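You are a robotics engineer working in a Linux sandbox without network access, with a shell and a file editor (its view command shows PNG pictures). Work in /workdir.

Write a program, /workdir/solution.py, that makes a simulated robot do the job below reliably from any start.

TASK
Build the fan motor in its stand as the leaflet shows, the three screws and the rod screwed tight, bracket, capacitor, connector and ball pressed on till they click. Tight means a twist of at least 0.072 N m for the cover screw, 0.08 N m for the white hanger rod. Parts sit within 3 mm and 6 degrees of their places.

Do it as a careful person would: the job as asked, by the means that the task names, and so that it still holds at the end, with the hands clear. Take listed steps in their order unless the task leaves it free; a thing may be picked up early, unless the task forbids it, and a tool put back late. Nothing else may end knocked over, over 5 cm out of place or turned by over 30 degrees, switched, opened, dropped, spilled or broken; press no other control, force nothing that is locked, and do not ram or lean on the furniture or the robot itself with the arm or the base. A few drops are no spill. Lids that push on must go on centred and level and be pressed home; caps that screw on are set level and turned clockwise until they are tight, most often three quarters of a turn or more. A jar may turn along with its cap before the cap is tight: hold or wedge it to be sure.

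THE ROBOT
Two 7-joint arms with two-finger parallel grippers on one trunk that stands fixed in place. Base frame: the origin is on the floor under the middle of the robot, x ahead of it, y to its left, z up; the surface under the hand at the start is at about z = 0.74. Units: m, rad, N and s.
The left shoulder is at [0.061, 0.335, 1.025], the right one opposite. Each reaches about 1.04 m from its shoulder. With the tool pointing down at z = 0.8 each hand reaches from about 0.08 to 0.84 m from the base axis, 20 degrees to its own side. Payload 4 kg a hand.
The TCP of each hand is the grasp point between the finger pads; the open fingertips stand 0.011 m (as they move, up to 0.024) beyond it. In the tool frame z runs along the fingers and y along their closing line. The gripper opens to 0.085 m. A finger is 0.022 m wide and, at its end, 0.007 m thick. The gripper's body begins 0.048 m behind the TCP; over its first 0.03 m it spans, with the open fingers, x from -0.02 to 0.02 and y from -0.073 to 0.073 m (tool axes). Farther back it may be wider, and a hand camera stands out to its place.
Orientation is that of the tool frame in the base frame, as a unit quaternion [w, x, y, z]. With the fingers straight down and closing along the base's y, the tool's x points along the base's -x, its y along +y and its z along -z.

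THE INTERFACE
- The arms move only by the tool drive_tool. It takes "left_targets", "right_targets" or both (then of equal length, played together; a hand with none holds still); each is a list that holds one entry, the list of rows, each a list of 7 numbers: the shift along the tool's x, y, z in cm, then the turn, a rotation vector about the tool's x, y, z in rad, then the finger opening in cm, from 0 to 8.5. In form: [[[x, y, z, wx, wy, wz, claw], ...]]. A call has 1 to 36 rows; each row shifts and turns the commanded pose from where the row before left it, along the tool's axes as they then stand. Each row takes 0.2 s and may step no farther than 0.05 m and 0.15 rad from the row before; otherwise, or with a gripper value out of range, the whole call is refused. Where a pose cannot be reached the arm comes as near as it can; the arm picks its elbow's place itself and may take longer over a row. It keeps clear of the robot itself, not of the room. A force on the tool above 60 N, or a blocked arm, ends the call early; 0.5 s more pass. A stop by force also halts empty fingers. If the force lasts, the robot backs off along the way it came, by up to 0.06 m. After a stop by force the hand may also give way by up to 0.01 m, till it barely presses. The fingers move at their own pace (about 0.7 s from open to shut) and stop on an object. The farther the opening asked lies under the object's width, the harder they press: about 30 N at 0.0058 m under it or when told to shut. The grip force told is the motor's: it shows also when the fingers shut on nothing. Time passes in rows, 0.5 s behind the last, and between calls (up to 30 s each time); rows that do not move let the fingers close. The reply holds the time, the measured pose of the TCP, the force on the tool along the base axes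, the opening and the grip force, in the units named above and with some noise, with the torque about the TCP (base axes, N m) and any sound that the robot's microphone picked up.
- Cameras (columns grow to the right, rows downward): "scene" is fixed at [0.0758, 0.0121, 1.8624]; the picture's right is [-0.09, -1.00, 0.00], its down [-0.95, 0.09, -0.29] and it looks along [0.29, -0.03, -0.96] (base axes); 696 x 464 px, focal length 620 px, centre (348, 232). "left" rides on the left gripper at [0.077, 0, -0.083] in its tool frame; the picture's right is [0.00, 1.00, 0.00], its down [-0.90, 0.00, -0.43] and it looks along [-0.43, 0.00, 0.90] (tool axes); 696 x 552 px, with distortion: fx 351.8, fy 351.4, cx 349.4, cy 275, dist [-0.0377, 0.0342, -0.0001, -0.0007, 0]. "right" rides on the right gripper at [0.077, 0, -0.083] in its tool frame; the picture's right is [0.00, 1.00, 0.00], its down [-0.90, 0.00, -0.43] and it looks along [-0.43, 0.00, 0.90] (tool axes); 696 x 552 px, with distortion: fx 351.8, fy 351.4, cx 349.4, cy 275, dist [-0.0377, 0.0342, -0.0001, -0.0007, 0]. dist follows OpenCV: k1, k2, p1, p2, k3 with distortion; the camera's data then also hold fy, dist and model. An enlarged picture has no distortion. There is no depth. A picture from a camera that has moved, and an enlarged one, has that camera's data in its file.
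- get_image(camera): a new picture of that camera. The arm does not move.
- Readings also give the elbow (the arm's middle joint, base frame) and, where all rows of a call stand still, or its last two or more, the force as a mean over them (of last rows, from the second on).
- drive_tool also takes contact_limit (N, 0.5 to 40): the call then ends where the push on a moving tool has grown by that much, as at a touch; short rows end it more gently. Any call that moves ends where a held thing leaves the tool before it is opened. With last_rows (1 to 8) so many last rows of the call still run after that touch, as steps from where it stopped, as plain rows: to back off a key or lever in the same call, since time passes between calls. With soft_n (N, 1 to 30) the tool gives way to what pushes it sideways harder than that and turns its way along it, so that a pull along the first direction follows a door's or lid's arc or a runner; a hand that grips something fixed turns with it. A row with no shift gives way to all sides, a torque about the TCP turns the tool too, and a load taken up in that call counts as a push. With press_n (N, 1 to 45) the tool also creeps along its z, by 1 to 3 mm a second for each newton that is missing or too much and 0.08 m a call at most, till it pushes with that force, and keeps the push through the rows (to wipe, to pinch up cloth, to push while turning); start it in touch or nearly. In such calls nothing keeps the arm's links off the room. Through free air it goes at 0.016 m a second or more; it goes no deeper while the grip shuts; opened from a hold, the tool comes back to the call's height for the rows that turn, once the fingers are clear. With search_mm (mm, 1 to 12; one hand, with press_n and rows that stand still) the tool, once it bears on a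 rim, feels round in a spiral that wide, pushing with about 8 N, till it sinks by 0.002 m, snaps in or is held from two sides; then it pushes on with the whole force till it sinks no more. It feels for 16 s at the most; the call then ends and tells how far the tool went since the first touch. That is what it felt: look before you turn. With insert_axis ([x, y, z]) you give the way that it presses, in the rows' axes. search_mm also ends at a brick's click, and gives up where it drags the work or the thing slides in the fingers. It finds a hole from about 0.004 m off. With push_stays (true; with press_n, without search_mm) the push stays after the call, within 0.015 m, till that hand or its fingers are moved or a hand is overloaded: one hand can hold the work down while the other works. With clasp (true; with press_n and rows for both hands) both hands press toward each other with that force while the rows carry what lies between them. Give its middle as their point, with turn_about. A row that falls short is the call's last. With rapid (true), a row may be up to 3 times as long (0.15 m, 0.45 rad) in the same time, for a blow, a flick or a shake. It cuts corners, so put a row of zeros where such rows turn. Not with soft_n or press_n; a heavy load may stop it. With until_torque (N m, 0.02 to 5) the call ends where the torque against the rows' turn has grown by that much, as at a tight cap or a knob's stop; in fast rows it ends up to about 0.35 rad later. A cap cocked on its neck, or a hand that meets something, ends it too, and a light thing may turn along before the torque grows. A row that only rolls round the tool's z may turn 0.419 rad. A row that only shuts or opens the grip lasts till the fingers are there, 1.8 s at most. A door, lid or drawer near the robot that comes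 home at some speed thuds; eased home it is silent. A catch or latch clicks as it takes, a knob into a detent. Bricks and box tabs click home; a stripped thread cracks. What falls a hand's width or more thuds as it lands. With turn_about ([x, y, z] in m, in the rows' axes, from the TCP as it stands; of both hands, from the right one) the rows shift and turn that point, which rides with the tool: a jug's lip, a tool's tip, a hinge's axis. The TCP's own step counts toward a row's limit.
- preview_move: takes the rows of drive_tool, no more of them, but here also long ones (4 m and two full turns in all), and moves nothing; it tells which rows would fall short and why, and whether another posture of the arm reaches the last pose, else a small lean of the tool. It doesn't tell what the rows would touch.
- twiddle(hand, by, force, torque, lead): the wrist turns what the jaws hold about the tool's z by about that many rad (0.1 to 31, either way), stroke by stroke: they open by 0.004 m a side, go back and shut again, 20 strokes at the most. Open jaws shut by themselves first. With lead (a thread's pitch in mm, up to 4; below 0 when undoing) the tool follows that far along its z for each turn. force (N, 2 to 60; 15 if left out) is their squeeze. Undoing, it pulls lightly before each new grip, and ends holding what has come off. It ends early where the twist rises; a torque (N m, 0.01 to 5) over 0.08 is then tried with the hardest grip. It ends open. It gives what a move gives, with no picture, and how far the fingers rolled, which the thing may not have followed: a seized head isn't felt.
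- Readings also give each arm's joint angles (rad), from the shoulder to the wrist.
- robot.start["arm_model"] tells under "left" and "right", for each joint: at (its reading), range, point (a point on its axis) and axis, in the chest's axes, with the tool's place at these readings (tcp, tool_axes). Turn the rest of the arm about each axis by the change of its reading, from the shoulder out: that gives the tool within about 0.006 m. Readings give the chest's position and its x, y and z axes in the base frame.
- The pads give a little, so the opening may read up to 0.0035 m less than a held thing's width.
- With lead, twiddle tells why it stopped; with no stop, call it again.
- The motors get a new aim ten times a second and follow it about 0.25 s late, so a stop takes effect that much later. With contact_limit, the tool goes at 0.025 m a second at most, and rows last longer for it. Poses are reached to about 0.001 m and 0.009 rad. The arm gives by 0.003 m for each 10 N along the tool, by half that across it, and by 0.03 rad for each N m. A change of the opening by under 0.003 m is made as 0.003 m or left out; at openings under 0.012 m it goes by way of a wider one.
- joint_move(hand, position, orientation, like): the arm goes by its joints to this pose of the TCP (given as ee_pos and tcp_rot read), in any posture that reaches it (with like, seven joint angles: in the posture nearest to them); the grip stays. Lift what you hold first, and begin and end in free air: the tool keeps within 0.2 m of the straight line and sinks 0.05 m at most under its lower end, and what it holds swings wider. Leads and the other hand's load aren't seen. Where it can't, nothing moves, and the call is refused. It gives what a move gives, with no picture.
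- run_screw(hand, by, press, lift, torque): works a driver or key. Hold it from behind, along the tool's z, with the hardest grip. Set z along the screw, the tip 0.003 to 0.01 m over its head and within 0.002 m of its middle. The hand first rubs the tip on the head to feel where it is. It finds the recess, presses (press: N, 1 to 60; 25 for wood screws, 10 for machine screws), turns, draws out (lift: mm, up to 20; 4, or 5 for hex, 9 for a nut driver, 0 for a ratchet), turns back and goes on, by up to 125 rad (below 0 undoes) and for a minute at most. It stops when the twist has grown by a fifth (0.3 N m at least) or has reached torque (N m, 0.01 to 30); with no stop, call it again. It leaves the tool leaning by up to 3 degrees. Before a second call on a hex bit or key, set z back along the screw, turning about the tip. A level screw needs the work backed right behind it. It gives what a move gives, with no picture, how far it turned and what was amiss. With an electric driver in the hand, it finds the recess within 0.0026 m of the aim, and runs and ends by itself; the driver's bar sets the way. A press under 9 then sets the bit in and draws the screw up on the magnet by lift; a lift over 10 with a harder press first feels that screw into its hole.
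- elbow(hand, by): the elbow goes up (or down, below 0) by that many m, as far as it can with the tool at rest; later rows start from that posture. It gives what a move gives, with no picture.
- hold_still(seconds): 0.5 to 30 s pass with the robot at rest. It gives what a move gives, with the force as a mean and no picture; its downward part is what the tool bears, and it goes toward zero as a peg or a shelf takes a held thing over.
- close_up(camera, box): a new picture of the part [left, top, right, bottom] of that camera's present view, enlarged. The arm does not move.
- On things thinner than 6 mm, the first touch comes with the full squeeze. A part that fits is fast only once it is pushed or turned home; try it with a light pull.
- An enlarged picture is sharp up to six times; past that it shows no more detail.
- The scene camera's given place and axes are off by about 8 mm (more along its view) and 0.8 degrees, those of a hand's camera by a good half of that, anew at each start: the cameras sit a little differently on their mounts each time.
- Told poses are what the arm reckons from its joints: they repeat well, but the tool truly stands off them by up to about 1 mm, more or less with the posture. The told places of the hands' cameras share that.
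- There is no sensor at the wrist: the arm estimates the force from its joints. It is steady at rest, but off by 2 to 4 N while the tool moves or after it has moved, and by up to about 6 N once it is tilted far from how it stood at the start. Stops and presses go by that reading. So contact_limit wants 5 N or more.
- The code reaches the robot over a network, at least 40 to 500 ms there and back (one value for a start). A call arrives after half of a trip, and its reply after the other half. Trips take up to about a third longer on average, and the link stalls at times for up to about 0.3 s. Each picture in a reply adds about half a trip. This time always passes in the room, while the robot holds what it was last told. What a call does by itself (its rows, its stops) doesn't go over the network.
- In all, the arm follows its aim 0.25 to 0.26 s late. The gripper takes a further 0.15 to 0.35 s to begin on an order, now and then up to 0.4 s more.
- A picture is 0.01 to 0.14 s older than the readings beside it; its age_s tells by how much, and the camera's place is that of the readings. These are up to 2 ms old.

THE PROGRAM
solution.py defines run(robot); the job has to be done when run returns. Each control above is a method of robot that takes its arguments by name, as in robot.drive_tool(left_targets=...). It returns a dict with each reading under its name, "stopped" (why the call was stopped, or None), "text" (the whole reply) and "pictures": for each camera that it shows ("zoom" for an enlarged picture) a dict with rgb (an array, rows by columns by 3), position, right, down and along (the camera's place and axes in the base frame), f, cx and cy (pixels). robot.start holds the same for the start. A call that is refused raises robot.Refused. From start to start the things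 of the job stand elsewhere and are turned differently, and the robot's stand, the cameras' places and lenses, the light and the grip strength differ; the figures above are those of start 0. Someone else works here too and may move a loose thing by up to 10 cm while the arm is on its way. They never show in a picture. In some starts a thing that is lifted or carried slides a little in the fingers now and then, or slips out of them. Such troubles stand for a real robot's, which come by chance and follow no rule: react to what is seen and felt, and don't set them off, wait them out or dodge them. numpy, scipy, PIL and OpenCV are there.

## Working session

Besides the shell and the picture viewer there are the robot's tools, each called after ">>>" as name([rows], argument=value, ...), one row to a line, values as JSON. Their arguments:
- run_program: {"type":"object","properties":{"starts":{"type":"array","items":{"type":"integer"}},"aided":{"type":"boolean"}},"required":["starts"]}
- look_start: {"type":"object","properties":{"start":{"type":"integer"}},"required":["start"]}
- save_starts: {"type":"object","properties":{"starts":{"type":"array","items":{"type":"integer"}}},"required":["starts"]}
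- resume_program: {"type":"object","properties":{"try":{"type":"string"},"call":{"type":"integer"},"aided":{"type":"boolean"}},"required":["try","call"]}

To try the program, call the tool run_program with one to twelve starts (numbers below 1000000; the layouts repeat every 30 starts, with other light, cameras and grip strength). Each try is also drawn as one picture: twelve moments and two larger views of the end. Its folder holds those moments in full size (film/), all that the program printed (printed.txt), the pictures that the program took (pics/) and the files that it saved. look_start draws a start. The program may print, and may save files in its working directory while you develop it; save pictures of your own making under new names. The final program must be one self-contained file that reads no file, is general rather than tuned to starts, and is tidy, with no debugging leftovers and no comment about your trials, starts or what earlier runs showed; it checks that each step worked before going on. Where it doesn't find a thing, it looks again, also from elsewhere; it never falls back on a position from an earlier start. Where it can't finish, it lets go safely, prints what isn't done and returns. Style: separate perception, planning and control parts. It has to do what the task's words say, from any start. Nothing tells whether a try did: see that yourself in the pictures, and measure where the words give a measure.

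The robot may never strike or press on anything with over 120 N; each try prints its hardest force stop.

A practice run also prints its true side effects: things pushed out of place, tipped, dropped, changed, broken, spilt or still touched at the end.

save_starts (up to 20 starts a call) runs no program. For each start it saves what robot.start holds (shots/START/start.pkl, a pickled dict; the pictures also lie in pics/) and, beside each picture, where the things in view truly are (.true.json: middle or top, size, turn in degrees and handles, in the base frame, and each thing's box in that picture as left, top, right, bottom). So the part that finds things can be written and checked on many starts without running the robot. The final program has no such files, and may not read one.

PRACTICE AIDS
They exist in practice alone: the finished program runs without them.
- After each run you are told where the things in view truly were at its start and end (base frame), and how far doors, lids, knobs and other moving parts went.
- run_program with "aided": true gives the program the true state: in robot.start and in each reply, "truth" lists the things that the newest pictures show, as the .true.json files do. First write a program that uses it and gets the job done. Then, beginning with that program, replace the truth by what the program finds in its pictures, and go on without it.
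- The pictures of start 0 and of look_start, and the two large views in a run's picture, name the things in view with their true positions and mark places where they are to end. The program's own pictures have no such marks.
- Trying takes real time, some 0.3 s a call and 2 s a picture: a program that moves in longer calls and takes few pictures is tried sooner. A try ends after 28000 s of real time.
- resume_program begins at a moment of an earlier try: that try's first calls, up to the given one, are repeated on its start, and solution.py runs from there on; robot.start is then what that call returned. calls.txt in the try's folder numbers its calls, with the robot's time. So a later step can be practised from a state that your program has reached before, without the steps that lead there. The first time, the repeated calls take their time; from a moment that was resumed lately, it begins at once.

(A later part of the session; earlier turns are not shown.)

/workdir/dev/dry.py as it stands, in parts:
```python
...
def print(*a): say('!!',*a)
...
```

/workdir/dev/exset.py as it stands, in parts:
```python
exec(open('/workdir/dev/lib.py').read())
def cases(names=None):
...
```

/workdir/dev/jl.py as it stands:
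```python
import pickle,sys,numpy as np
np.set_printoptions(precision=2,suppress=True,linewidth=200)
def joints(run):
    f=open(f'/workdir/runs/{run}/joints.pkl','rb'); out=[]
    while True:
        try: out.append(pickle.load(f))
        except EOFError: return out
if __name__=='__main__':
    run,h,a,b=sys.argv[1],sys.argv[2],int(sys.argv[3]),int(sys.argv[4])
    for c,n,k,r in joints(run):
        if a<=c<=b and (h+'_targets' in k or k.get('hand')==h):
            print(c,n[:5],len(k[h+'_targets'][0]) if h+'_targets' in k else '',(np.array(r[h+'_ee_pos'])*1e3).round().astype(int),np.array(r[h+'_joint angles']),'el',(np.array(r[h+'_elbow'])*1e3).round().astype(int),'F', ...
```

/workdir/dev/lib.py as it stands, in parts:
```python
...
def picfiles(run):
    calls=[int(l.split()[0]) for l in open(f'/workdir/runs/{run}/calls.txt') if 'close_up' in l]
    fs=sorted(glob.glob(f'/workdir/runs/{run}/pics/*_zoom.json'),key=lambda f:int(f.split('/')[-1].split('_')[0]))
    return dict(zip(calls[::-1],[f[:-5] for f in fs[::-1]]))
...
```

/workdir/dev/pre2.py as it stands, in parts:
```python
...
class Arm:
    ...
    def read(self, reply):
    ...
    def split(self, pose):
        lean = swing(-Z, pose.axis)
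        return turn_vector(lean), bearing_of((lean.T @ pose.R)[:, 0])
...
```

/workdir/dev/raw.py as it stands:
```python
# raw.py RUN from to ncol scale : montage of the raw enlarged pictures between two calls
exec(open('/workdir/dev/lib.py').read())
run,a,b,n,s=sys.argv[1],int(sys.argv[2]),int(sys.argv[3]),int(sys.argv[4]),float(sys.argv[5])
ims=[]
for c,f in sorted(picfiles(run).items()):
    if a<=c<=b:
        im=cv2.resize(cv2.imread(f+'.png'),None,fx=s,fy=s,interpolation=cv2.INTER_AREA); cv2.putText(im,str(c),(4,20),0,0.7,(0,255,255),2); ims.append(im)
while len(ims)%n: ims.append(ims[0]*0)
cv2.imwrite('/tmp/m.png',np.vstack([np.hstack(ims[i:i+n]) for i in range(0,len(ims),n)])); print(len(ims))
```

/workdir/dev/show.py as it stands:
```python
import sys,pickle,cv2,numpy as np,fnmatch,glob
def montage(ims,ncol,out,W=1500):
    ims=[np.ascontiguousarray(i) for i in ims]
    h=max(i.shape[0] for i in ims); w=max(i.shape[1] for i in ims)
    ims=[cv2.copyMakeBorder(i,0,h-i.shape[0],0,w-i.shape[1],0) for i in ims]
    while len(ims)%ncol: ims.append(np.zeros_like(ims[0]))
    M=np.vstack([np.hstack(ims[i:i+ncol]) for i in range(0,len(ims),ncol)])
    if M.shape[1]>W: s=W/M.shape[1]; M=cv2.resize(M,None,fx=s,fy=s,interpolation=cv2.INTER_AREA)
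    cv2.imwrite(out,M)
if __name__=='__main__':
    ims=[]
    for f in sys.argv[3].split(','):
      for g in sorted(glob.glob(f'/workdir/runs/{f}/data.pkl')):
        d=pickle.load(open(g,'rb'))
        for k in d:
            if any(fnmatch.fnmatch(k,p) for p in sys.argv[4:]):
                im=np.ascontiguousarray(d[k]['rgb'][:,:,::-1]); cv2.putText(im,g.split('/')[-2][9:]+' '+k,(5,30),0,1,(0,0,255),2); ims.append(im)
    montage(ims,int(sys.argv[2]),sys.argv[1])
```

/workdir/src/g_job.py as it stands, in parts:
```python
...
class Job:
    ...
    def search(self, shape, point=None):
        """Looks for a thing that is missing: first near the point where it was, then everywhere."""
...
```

View /tmp/m.png

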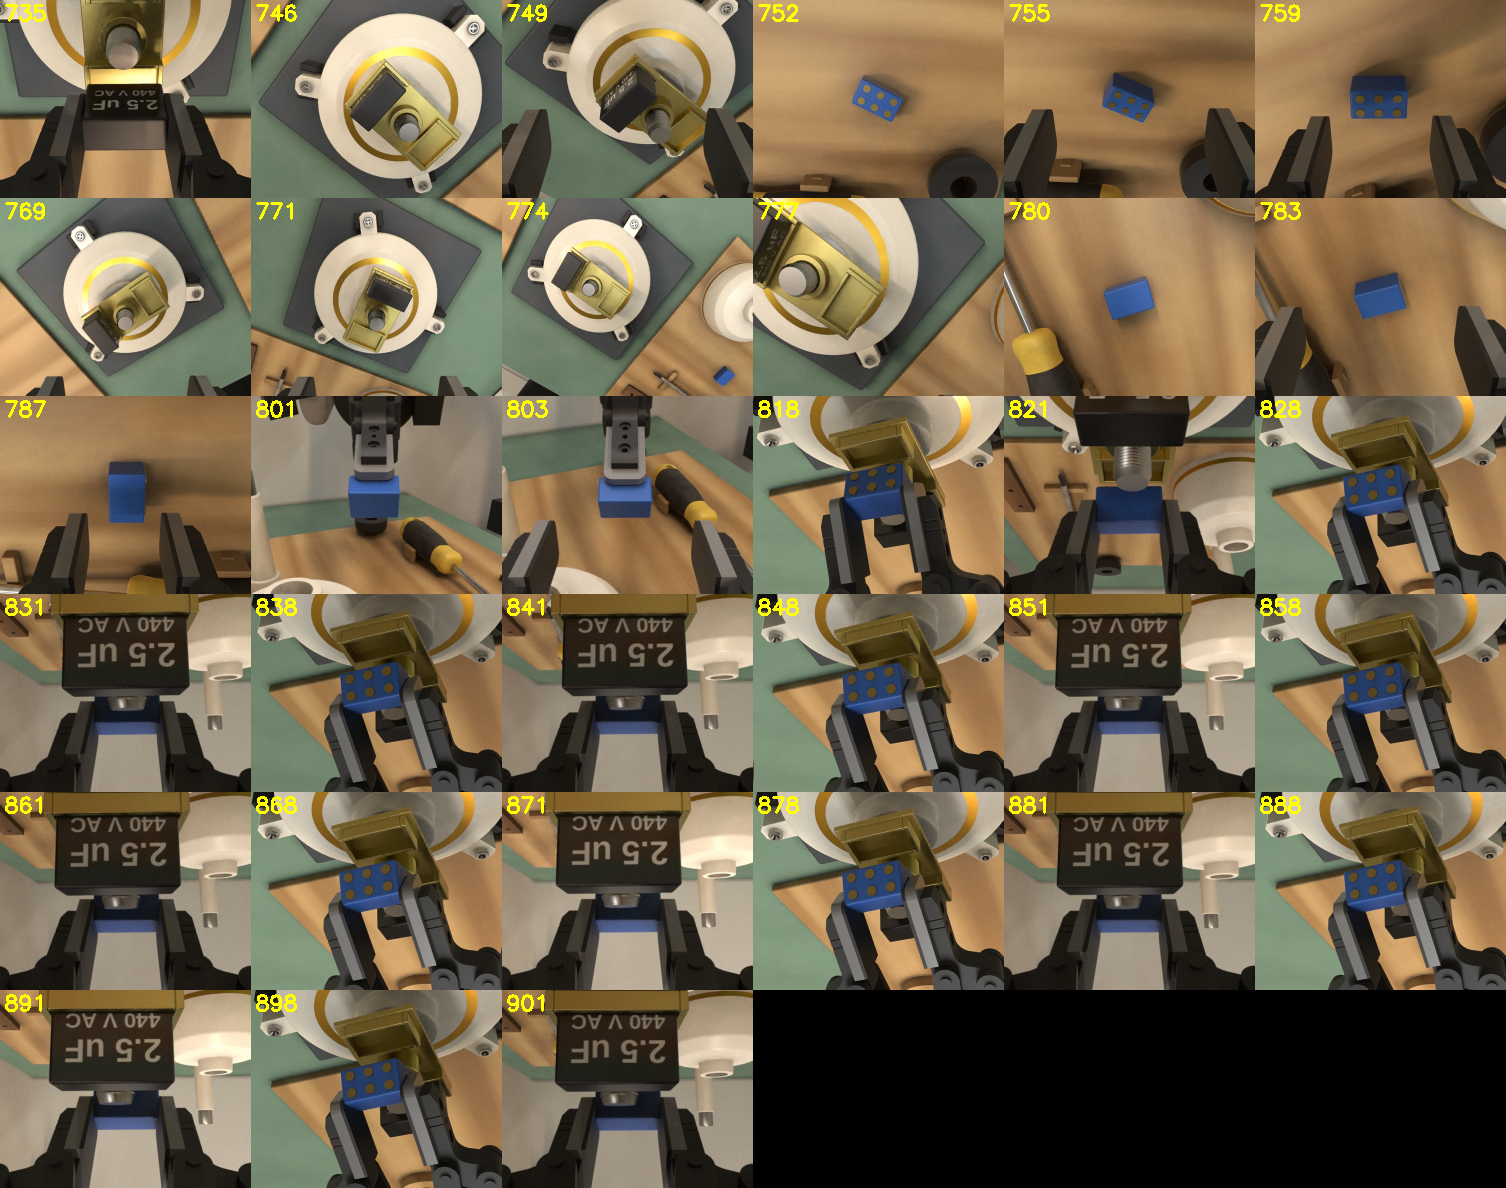

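```bash
cd /workdir; cat > dev/last.py <<'P'
# last.py PREFIX : for each run, the pictures of the rod's inspection (the last ones of the motor before the bell is fetched)
exec(open('/workdir/dev/lib.py').read())
import re
ims=[]
for d in sorted(glob.glob(f'/workdir/runs/{sys.argv[1]}_*')):
    run=d.split('/')[-1]; fs=picfiles(run)
    tw=[int(l.split()[0]) for l in open(d+'/calls.txt') if 'twiddle' in l]
    if not tw: continue
    c=min(k for k in fs if k>tw[-1])
    im=cv2.resize(cv2.imread(fs[c]+'.png'),None,fx=.55,fy=.55,interpolation=cv2.INTER_AREA); cv2.putText(im,run[9:],(4,20),0,0.7,(0,255,255),2); ims.append(im)
n=4
while len(ims)%n: ims.append(ims[0]*0)
cv2.imwrite('/tmp/m.png',np.vstack([np.hstack(ims[i:i+n]) for i in range(0,len(ims),n)])); print(len(ims))
P
python3 dev/last.py 039
```

```text
12
```

View /tmp/m.png

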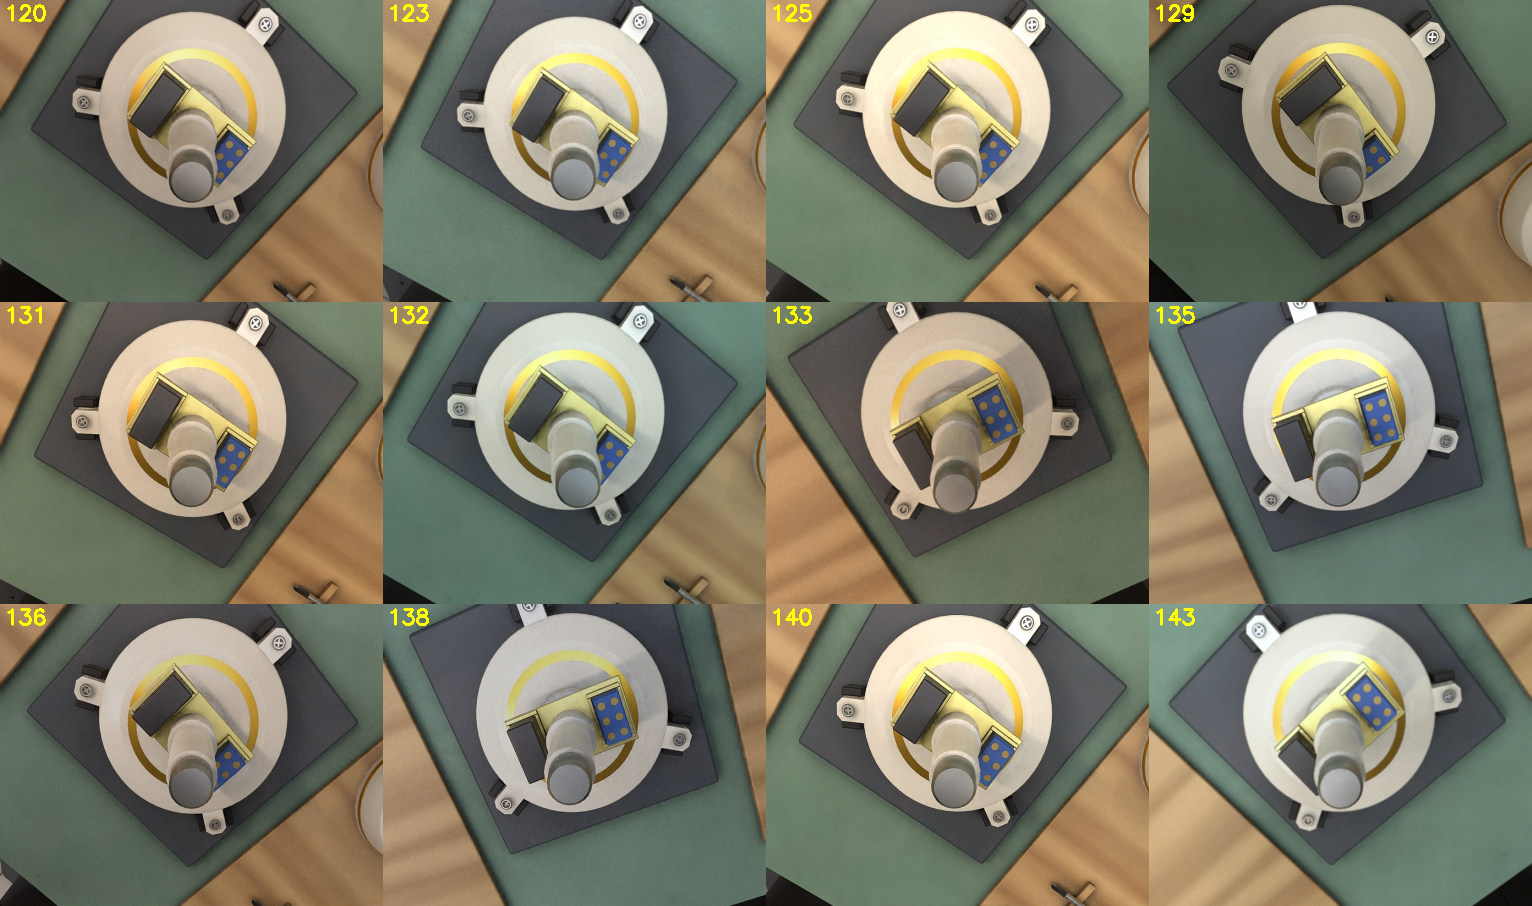

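```bash
cd /workdir; grep -n hold_still runs/039_start143/calls.txt runs/039_start133/calls.txt; python3 dev/raw.py 039_start143 690 830 6 0.36
```

```text
runs/039_start143/calls.txt:213:213 387.3 s hold_still
runs/039_start143/calls.txt:495:495 997.5 s hold_still
runs/039_start143/calls.txt:539:539 1075.0 s hold_still
runs/039_start143/calls.txt:701:701 1412.7 s hold_still
runs/039_start143/calls.txt:796:796 1600.5 s hold_still
runs/039_start133/calls.txt:181:181 336.8 s hold_still
runs/039_start133/calls.txt:417:417 808.3 s hold_still
runs/039_start133/calls.txt:439:439 839.8 s hold_still
runs/039_start133/calls.txt:461:461 870.6 s hold_still
runs/039_start133/calls.txt:914:914 1907.9 s hold_still
runs/039_start133/calls.txt:974:974 2022.1 s hold_still
30
```

View /tmp/m.png

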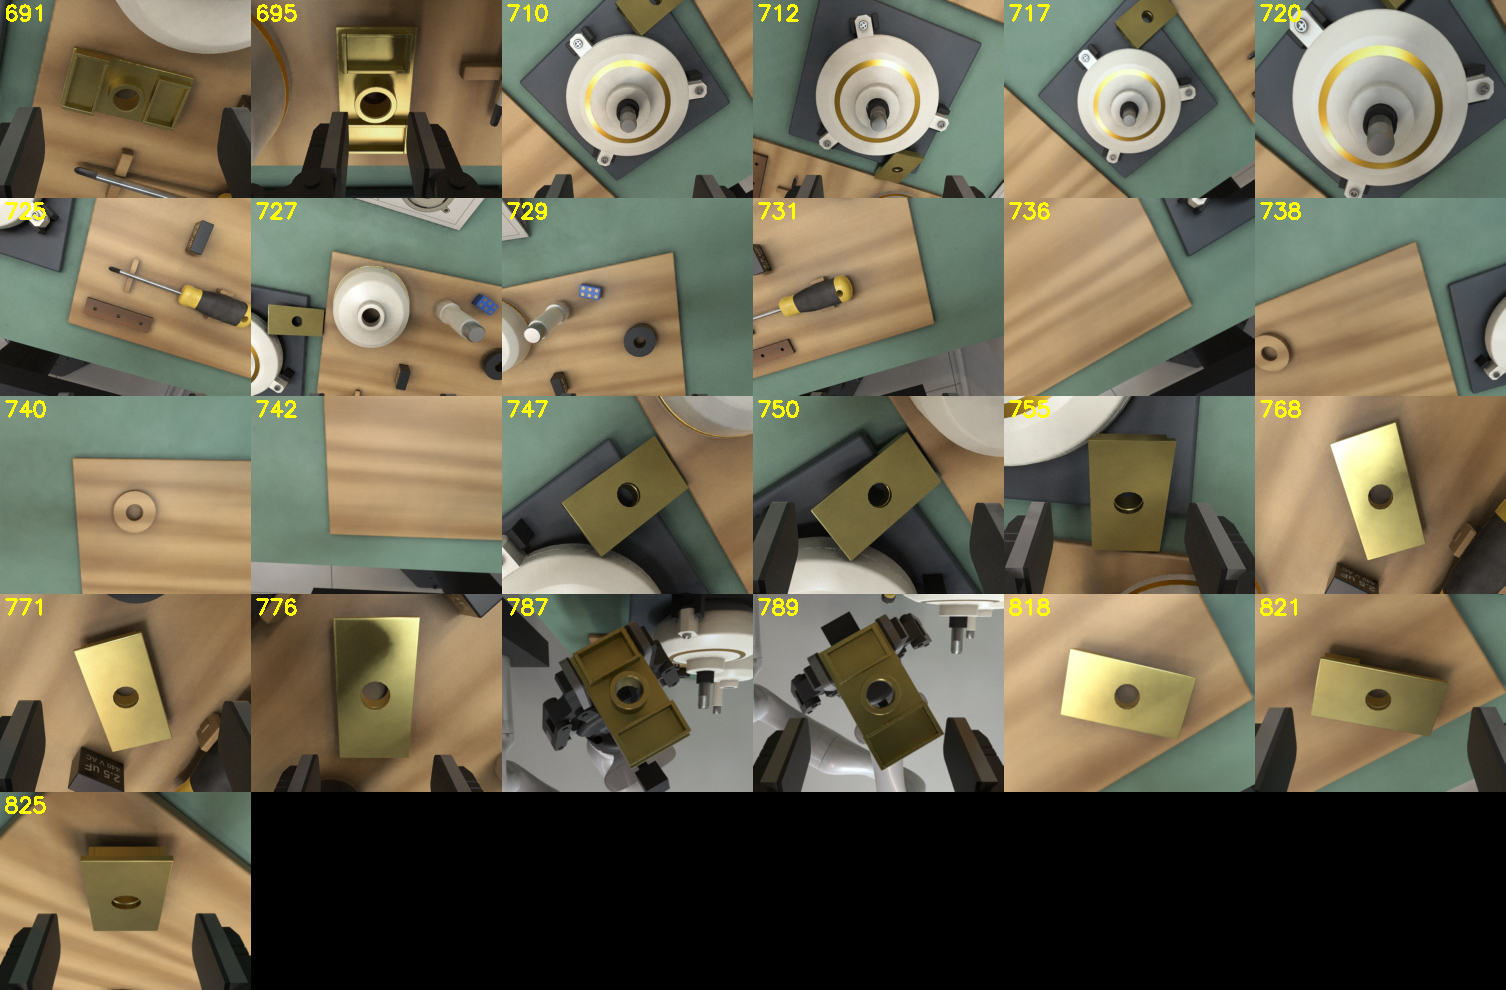

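```bash
cd /workdir; python3 dev/raw.py 039_start133 395 520 6 0.36;  awk '$1>408 && $1<465' runs/039_start133/calls.txt | awk '{printf "%s:%s:%s ", $1,$2,substr($4,1,2)}'
```

```text
24
409:796.3:dr 410:797.9:dr 411:799.1:dr 412:799.2:cl 413:802.3:dr 414:803.1:dr 415:805.0:dr 416:806.2:dr 417:808.3:ho 418:809.4:dr 419:811.6:dr 420:813.6:dr 421:813.7:cl 422:814.6:dr 423:816.8:dr 424:816.9:cl 425:820.1:dr 426:821.5:dr 427:821.6:cl 428:822.7:dr 429:823.9:dr 430:824.0:cl 431:826.1:dr 432:829.1:dr 433:830.4:dr 434:830.5:cl 435:833.9:dr 436:834.7:dr 437:836.5:dr 438:837.6:dr 439:839.8:ho 440:840.9:dr 441:843.1:dr 442:845.1:dr 443:845.2:cl 444:846.0:dr 445:848.2:dr 446:848.4:cl 447:851.5:dr 448:853.0:dr 449:853.0:cl 450:854.9:dr 451:856.1:dr 452:856.2:cl 453:858.4:dr 454:860.4:dr 455:861.6:dr 456:861.7:cl 457:864.9:dr 458:865.7:dr 459:867.3:dr 460:868.5:dr 461:870.6:ho 462:871.5:dr 463:873.7:dr 464:875.7:dr 
```

View /tmp/m.png

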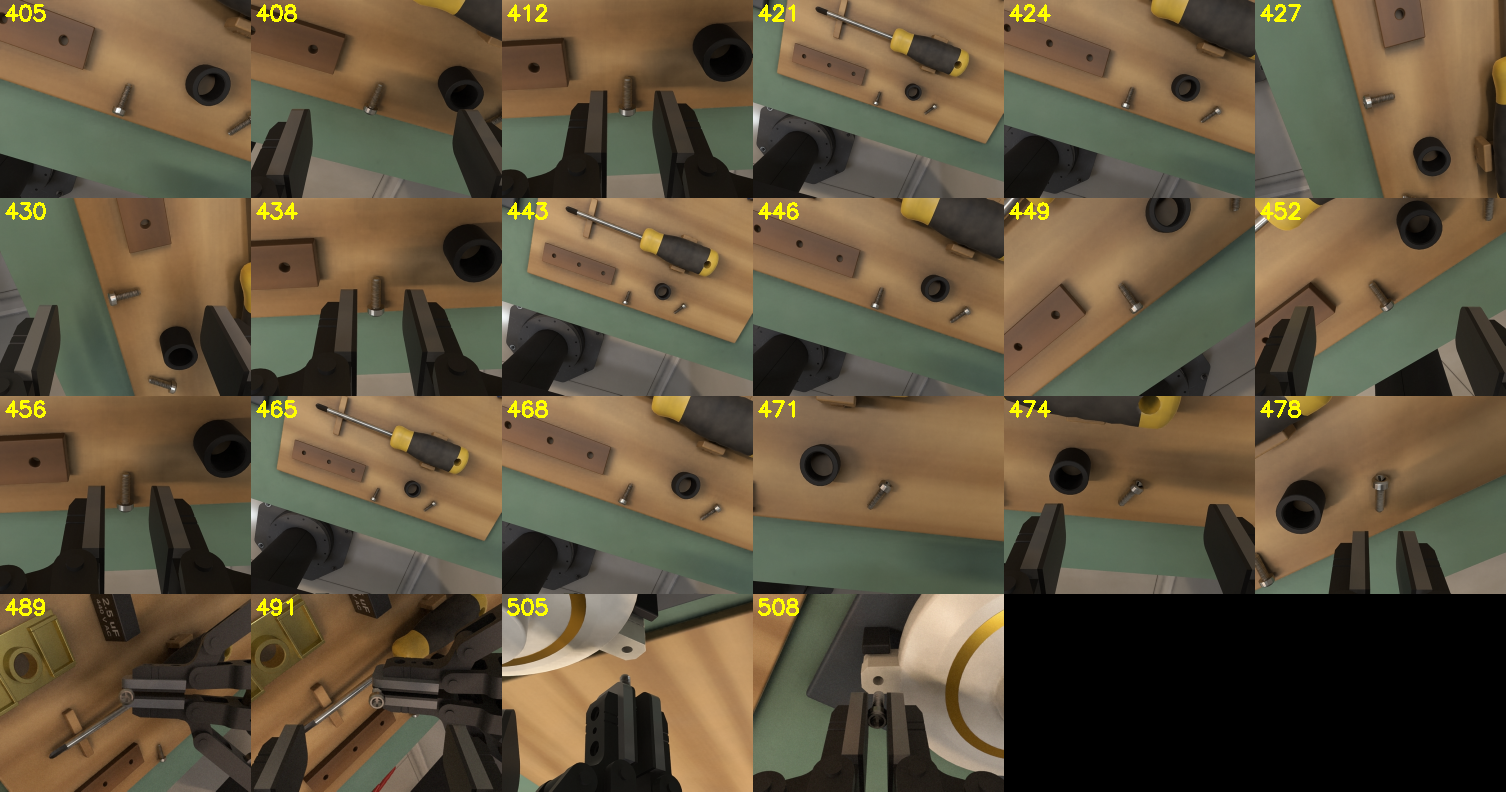

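```bash
cd /workdir; python3 dev/raw.py 039_start133 535 640 6 0.36; grep -h -B7 -A1 "left the tool" runs/038_*/log.txt | grep -v PRINT | cut -c1-230 | head -60
```

```text
12
 369   806   gauged -0.70
 369   806 ===== screw 2 cpu 60 04:10
 377   821 recognised 0 of 0 
 377   821 examined right screw q 0.54 (437.5 -177.5 751.8) tilt 81.0 yaw -114.0 moved (-1.1 -0.4 -0.0) truth d(-0.5 -0.5 0.8) t81 y126.0
 377   821 grasp pass right in footing (-13.0 0.0 24.6) lean 0 tilt 0 roll 43 open 19.00
 381   828 hover (0.7 -0.3 -0.0) edge 0.33
 382   832   sank right left 2.10 at (443.0 -165.3 772.2) F [-1.3 -0.1  5.5]
 384   835 !! drive_tool ['stopped in row 4 (right hand): the held thing left the tool; the commanded pose is now the measured one']
 392   847 recognised 1 of 1 screw 0.67 437,-178;
--
 561  1270 !! elbow ['elbow']
 563  1280 !! elbow ['elbow']
 565  1289 !! elbow ['elbow']
 567  1299 !! elbow ['elbow']
 569  1308 !! elbow ['elbow']
 571  1317 !! elbow ['elbow']
 573  1326 !! elbow ['elbow']
 574  1333 !! drive_tool ['stopped in row 21 (left hand): the held thing left the tool; the commanded pose is now the measured one']
 576  1335   wound 5.82 first -31 last -193 
--
 586  1354 !! elbow ['elbow']
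 588  1363 !! elbow ['elbow']
 590  1372 !! elbow ['elbow']
 592  1382 !! elbow ['elbow']
 594  1391 !! elbow ['elbow']
 596  1401 !! elbow ['elbow']
 598  1411 !! elbow ['elbow']
 599  1418 !! drive_tool ['stopped in row 19 (left hand): the held thing left the tool; the commanded pose is now the measured one']
 601  1420   wound 6.20 first -30 last -200 
--
 393   813 recognised 0 of 0 
 393   813 examined right screw q 0.71 (470.4 -152.2 751.9) tilt 81.0 yaw 7.9 moved (0.3 -1.4 -0.0) truth d(1.4 -0.2 0.9) t81 y-112.0
 393   813 grasp pass right in footing (-13.0 -0.0 24.6) lean 0 tilt 0 roll -16 open 19.00
 397   818 hover (0.8 0.3 0.0) edge 0.45
 398   821   sank right left 1.90 at (457.9 -153.9 772.1) F [-2.  -1.1  2.5]
 400   824 picked opening 4.20 in hand (1.7 -0.0 22.9) grip 27.90
 403   831 !! elbow ['elbow']
 404   832 !! drive_tool ['stopped in row 1 (right hand): the held thing left the tool; the commanded pose is now the measured one']
 412   843 recognised 1 of 1 screw 0.66 575,4;
--
 700  1434 !! elbow ['elbow']
 702  1442 !! elbow ['elbow']
 704  1452 !! elbow ['elbow']
 706  1461 !! elbow ['elbow']
 708  1470 !! elbow ['elbow']
 710  1479 !! elbow ['elbow']
 712  1488 !! elbow ['elbow']
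 713  1494 !! drive_tool ['stopped in row 17 (left hand): the held thing left the tool; the commanded pose is now the measured one']
 715  1496   wound 6.32 first 131 last -30 
--
 226   416 recognised 1 of 1 bearing 0.95 449,277;
 232   422 recognised 0 of 0 
 232   422 examined left bearing q 0.97 (449.6 277.6 753.4) tilt 0.0 yaw 0.0 moved (0.5 -0.1 0.0) truth d(0.6 0.6 0.4) t0 y-90.0
 232   422 grasp work left in footing (0.0 0.0 25.4) lean 0 tilt 0 roll 68 open 49.00
 236   430 hover (-0.4 -0.1 0.0) edge 0.95
 237   432   sank left left 0.40 at (450.2 277.5 773.7) F [0.3 0.  1.6]
 239   436 !! drive_tool ['stopped in row 5 (left hand): the held thing left the tool; the commanded pose is now the measured one']
 247   447 recognised 1 of 1 bearing 0.94 449,278;
--
 281   500 ===== upper cover cpu 70 04:06
```

View /tmp/m.png

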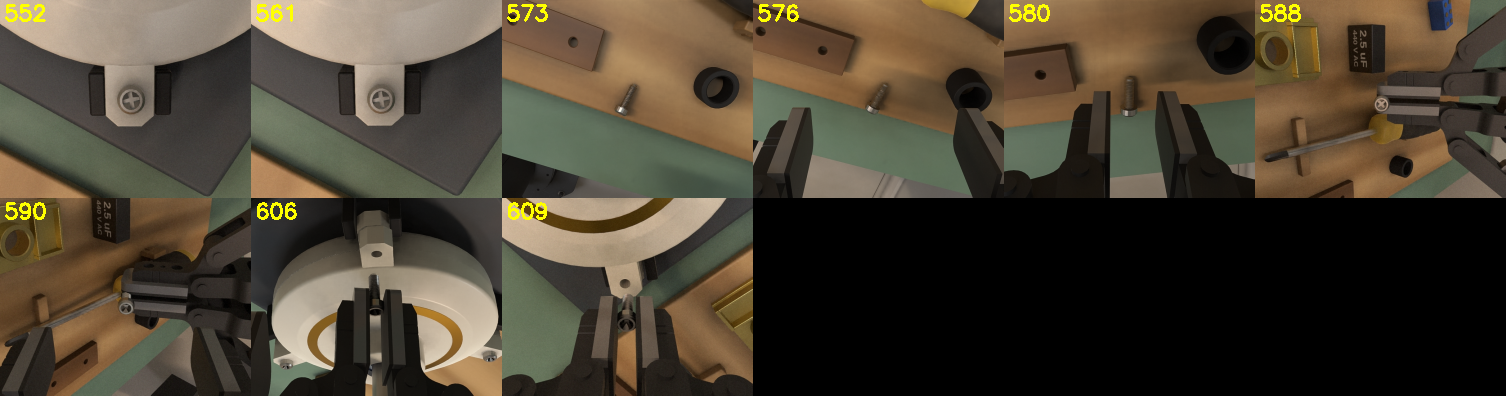

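```bash
cd /workdir; python3 - <<'P'
import glob,re
rows=[]
for f in sorted(glob.glob('runs/03[2-8]_*/log.txt')):
    L=open(f).read().splitlines()
    for i,l in enumerate(L):
        if 'grasp pass' in l and '(-13.0' in l:
            seg=L[i+1:i+8]; s=[x for x in seg if 'sank' in x]; h=[x for x in seg if 'hover' in x]
            if not s or not h or any('examined' in x for x in seg[:2]): continue
            k=seg.index(s[0]); nx=' '.join(seg[k+1:k+2])
            res='ok' if 'picked' in nx else 'row'+re.search(r'row (\d+)',nx).group(1) if 'left the tool' in nx else 'other'
            m=re.search(r'left ([\d.-]+) at .* F \[(.*)\]',s[0]); F=[float(x) for x in m.group(2).split()]
            ex=[x for x in L[max(i-3,0):i] if 'examined' in x]; d=re.search(r'truth d\((.*?)\)',ex[-1]) if ex else None
            yaw=re.search(r'yaw ([\d.-]+)',ex[-1]).group(1) if ex else 0
            import numpy as np
            dd=np.array([float(x) for x in d.group(1).split()]) if d else np.zeros(3); a=np.radians(float(yaw))
            rows.append((res,f[5:-8],float(m.group(1)),F[2],round(dd[0]*np.cos(a)+dd[1]*np.sin(a),1),round(-dd[0]*np.sin(a)+dd[1]*np.cos(a),1),re.search(r'open ([\d.]+)',l).group(1),re.search(r'roll ([\d-]+)',l).group(1),(re.search(r'opening ([\d.]+)',nx) or [0,''])[1]))
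ok=[r for r in rows if r[0]=='ok']
print(len(rows),len(ok)); 
for r in rows:
    if r[0]!='ok': print(r)
import numpy as np
for k,n in ((2,'left'),(3,'Fz'),(4,'along'),(5,'across')): print(n,np.percentile([r[k] for r in ok],[5,25,50,75,95]))
print(np.percentile([float(r[8]) for r in ok],[0,5,25,50,75,95]))
P
```

```text
119 101
('row4', '032_start39', 2.0, 4.9, np.float64(0.6), np.float64(-0.7), '19.00', '-10', '')
('row4', '032_start39', 2.2, 4.9, np.float64(0.6), np.float64(-0.4), '19.00', '-14', '')
('row3', '032_start40', 2.4, 3.5, np.float64(3.2), np.float64(0.8), '19.00', '43', '')
('row4', '032_start40', 2.2, 5.4, np.float64(3.2), np.float64(1.1), '19.00', '42', '')
('row2', '032_start40', 3.7, -1.2, np.float64(-0.3), np.float64(2.4), '9.50', '39', '')
('row4', '036_start41', 2.1, 5.0, np.float64(0.9), np.float64(1.1), '13.00', '-14', '')
('row4', '036_start46', 2.0, 5.8, np.float64(-0.1), np.float64(-2.7), '19.00', '-26', '')
('row4', '037_start56', 1.8, 4.5, np.float64(0.9), np.float64(0.7), '19.00', '-81', '')
('row4', '037_start56', 2.1, 5.1, np.float64(2.0), np.float64(1.0), '19.00', '98', '')
('row5', '037_start58', 2.0, 4.9, np.float64(1.1), np.float64(-0.3), '19.00', '40', '')
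('other', '037_start68', 2.9, 7.0, np.float64(0.9), np.float64(-0.0), '19.00', '12', '')
('row4', '038_start100', 2.1, 5.5, np.float64(0.7), np.float64(-0.3), '19.00', '43', '')
('row4', '038_start109', 2.2, 4.9, np.float64(1.1), np.float64(0.9), '19.00', '-25', '')
('row4', '038_start109', 2.0, 6.6, np.float64(1.3), np.float64(1.0), '19.00', '-24', '')
('row4', '038_start109', 2.0, 6.0, np.float64(1.2), np.float64(1.1), '19.00', '-0', '')
('row4', '038_start109', 2.1, 6.1, np.float64(1.8), np.float64(0.8), '19.00', '0', '')
('row4', '038_start116', 2.2, 6.1, np.float64(1.6), np.float64(0.2), '19.00', '77', '')
('row4', '038_start96', 1.9, 7.8, np.float64(1.6), np.float64(-1.1), '19.00', '40', '')
left [1.8 2.  2.1 2.2 2.4]
Fz [2.3 3.9 4.8 5.8 7. ]
along [-0.7  0.   0.6  1.2  1.9]
across [-1.4 -0.6 -0.1  0.5  1.5]
[3.4 3.5 3.9 4.  4.  4.1]
```

```bash
cd /workdir; python3 - <<'P'
import glob,re,collections
out=collections.defaultdict(list); n=0
for f in sorted(glob.glob('runs/03[2-8]_*/log.txt')):
    L=open(f).read().splitlines(); n+=1
    for i,l in enumerate(L):
        if 'PRINT' in l and ('left the tool' in l or 'slipped' in l):
            name=re.search(r'PRINT\W+([a-z ]+)',l).group(1).strip()
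            prev=[x for x in L[max(i-12,0):i] if 'picked' in x or 'sank' in x or 'grasp' in x]
            first='lift' if prev and 'picked' not in prev[-1] and any('grasp' in x for x in prev) else 'carry'
            ex=[x for x in L[i:i+25] if 'examined' in x]
            t=re.search(r'tilt ([\d.]+)',ex[0]).group(1) if ex else '-'
            out[name].append(f'{first[0]}{t[:-2] if t!="-" else t}')
print(n)
for k,v in out.items(): print(k,len(v),' '.join(v))
P
```

```text
49
stator 2 l0 l0
screw 24 l81 l81 l81 l81 l81 c81 c- l81 l81 l81 l81 l81 c81 l81 c81 l81 c81 l81 l81 l81 l81 l81 l81 l81
rod 6 c0 c0 c0 c0 l0 l0
bracket 4 c0 c0 l0 l0
ball 3 c180 c180 c-
capacitor 2 c90 c90
upper cover 6 l0 c0 c0 c0 l0 c0
connector 3 c0 c0 c0
bell 5 c0 c0 l0 l0 c0
upper bearing 2 c0 l0
collar 2 c0 c0
```

```bash
cd /workdir; python3 dev/raw.py 039_start125 925 1180 6 0.36; cat dev/off.py; sed -n 1,38p dev/lib.py
```

```text
48
# offline job from a saved state
exec(open('/workdir/dev/lib.py').read())
for f in sorted(glob.glob('/workdir/src/[f-z]_*.py')): exec(compile(open(f).read(),f,'exec'))
def load(path):
    d=pickle.load(open(path,'rb'))
    class R: start=d['start']; Refused=Exception
    job=Job(R()); th=lambda x: Thing(SHAPES[x[0]],Pose(x[1],x[2]),x[3]); sc=job.scene
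    job.note_motor(Pose(*d['motor'])); sc.loose=[th(x) for x in d['loose']]; sc.fixtures=[th(x) for x in d['fixtures']]; sc.built={k:th(x) for k,x in d['built'].items()}
    job.link.readings=d['readings']
    for h,x in zip(job.hands,d['hands']): h.bias=x[0]; h.camera_error=Pose(x[1],x[2]); h.white=x[3]; h.aim=Pose(x[4],x[5]); h.claw=x[6]
    return job
from jl import joints as _joints
@functools.lru_cache(None)
def _J(run): return list(_joints(run))
def job_at(run,call):
    st=[f for f in sorted(glob.glob(f'/workdir/runs/{run}/state_*.pkl')) if int(f[-8:-4])<=call] or sorted(glob.glob(f'/workdir/runs/{run}/state_*.pkl'))[:1]
    return load(st[-1])
def raw_view(run,call,job):
    base=picfile(run,call); p=json.load(open(base+'.json')); p['rgb']=np.array(Image.open(base+'.png').convert('RGB'))
    job.link.readings=[r for c,n,k,r in _J(run) if c<call and 'left_ee_pos' in r][-1]
    h=min(job.hands,key=lambda h: length((h.pose@CAMERA_ON_TOOL).p-p['position']))
    p['position']=np.array(p['position'])+h.bias
    return View(p,h.camera_error,h.white,[h.body])
import glob,pickle,sys,time
for f in sorted(glob.glob('/workdir/src/[a-e]_*.py')): exec(compile(open(f).read(),f,'exec'))
sys.path.insert(0,'/workdir/dev')
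from show import montage
np.set_printoptions(precision=2,suppress=True,linewidth=170)
def draw(v,shape,pose,im=None,col=(0,0,255),crop=None,txt=''):
    im=np.ascontiguousarray(v.rgb[:,:,::-1]).astype(np.uint8) if im is None else im
    P,_=v.outline(shape,pose)
    for u in v.project(P): cv2.circle(im,(int(u[0]*16),int(u[1]*16)),16,col,-1,cv2.LINE_AA,4)
    if crop:
        c=v.project(pose@shape.middle); h=max(40,shape.size*crop/v.pixel_size(pose.p))
        s=200/h; im=cv2.warpAffine(im,np.array([[s,0,200-s*c[0]],[0,s,200-s*c[1]]]),(400,400))
    cv2.putText(im,txt,(4,20),0,0.6,(0,255,255),2)
    return im
def datasets():
    return {int(g.split('start')[1].split('/')[0]):pickle.load(open(g,'rb')) for g in sorted(glob.glob('/workdir/runs/02[01]_*/data.pkl'))}
CAL=pickle.load(open('/workdir/dev/cal.pkl','rb')) if glob.glob('/workdir/dev/cal.pkl') else {}
NAMES={'ball bearing':BEARING,'rotor ring':RING,'wound stator':STATOR,'brass spacer':SPACER,'upper motor cover':UPPER_COVER,'black collar':COLLAR,'white bell cover':BELL,'cover screw':SCREW,'clip bracket':BRACKET,'black box capacitor':CAPACITOR,'blue connector':CONNECTOR,'white hanger rod':ROD,'black hanger ball':BALL,'yellow screwdriver':DRIVER}
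def cams(s,d):
    out={}
    for h in ('left','right'):
        e=Pose(*CAL[s,h]); v=View(d['cal'+h+'0'],e)
        w=np.median(sample(v.rgb,v.project(d['org']+[.0178,.007,.781]+band(0,65.5))[None])[0],0); out[h]=(e,w/w[1])
    return out
def bbox_mid(t):
    P=t.pose@t.shape.skin; return t.middle
import json
from PIL import Image
SHAPES={s.name:s for s in list(globals().values()) if isinstance(s,Shape)}
def records(run,tag=''):
    f=open(f'/workdir/runs/{run}/rec.pkl','rb'); out=[]
    while True:
        try: r=pickle.load(f)
        except EOFError: break
        r['run']=run
        if r['tag'].startswith(tag): out.append(r)
    return out
@functools.lru_cache(None)
```

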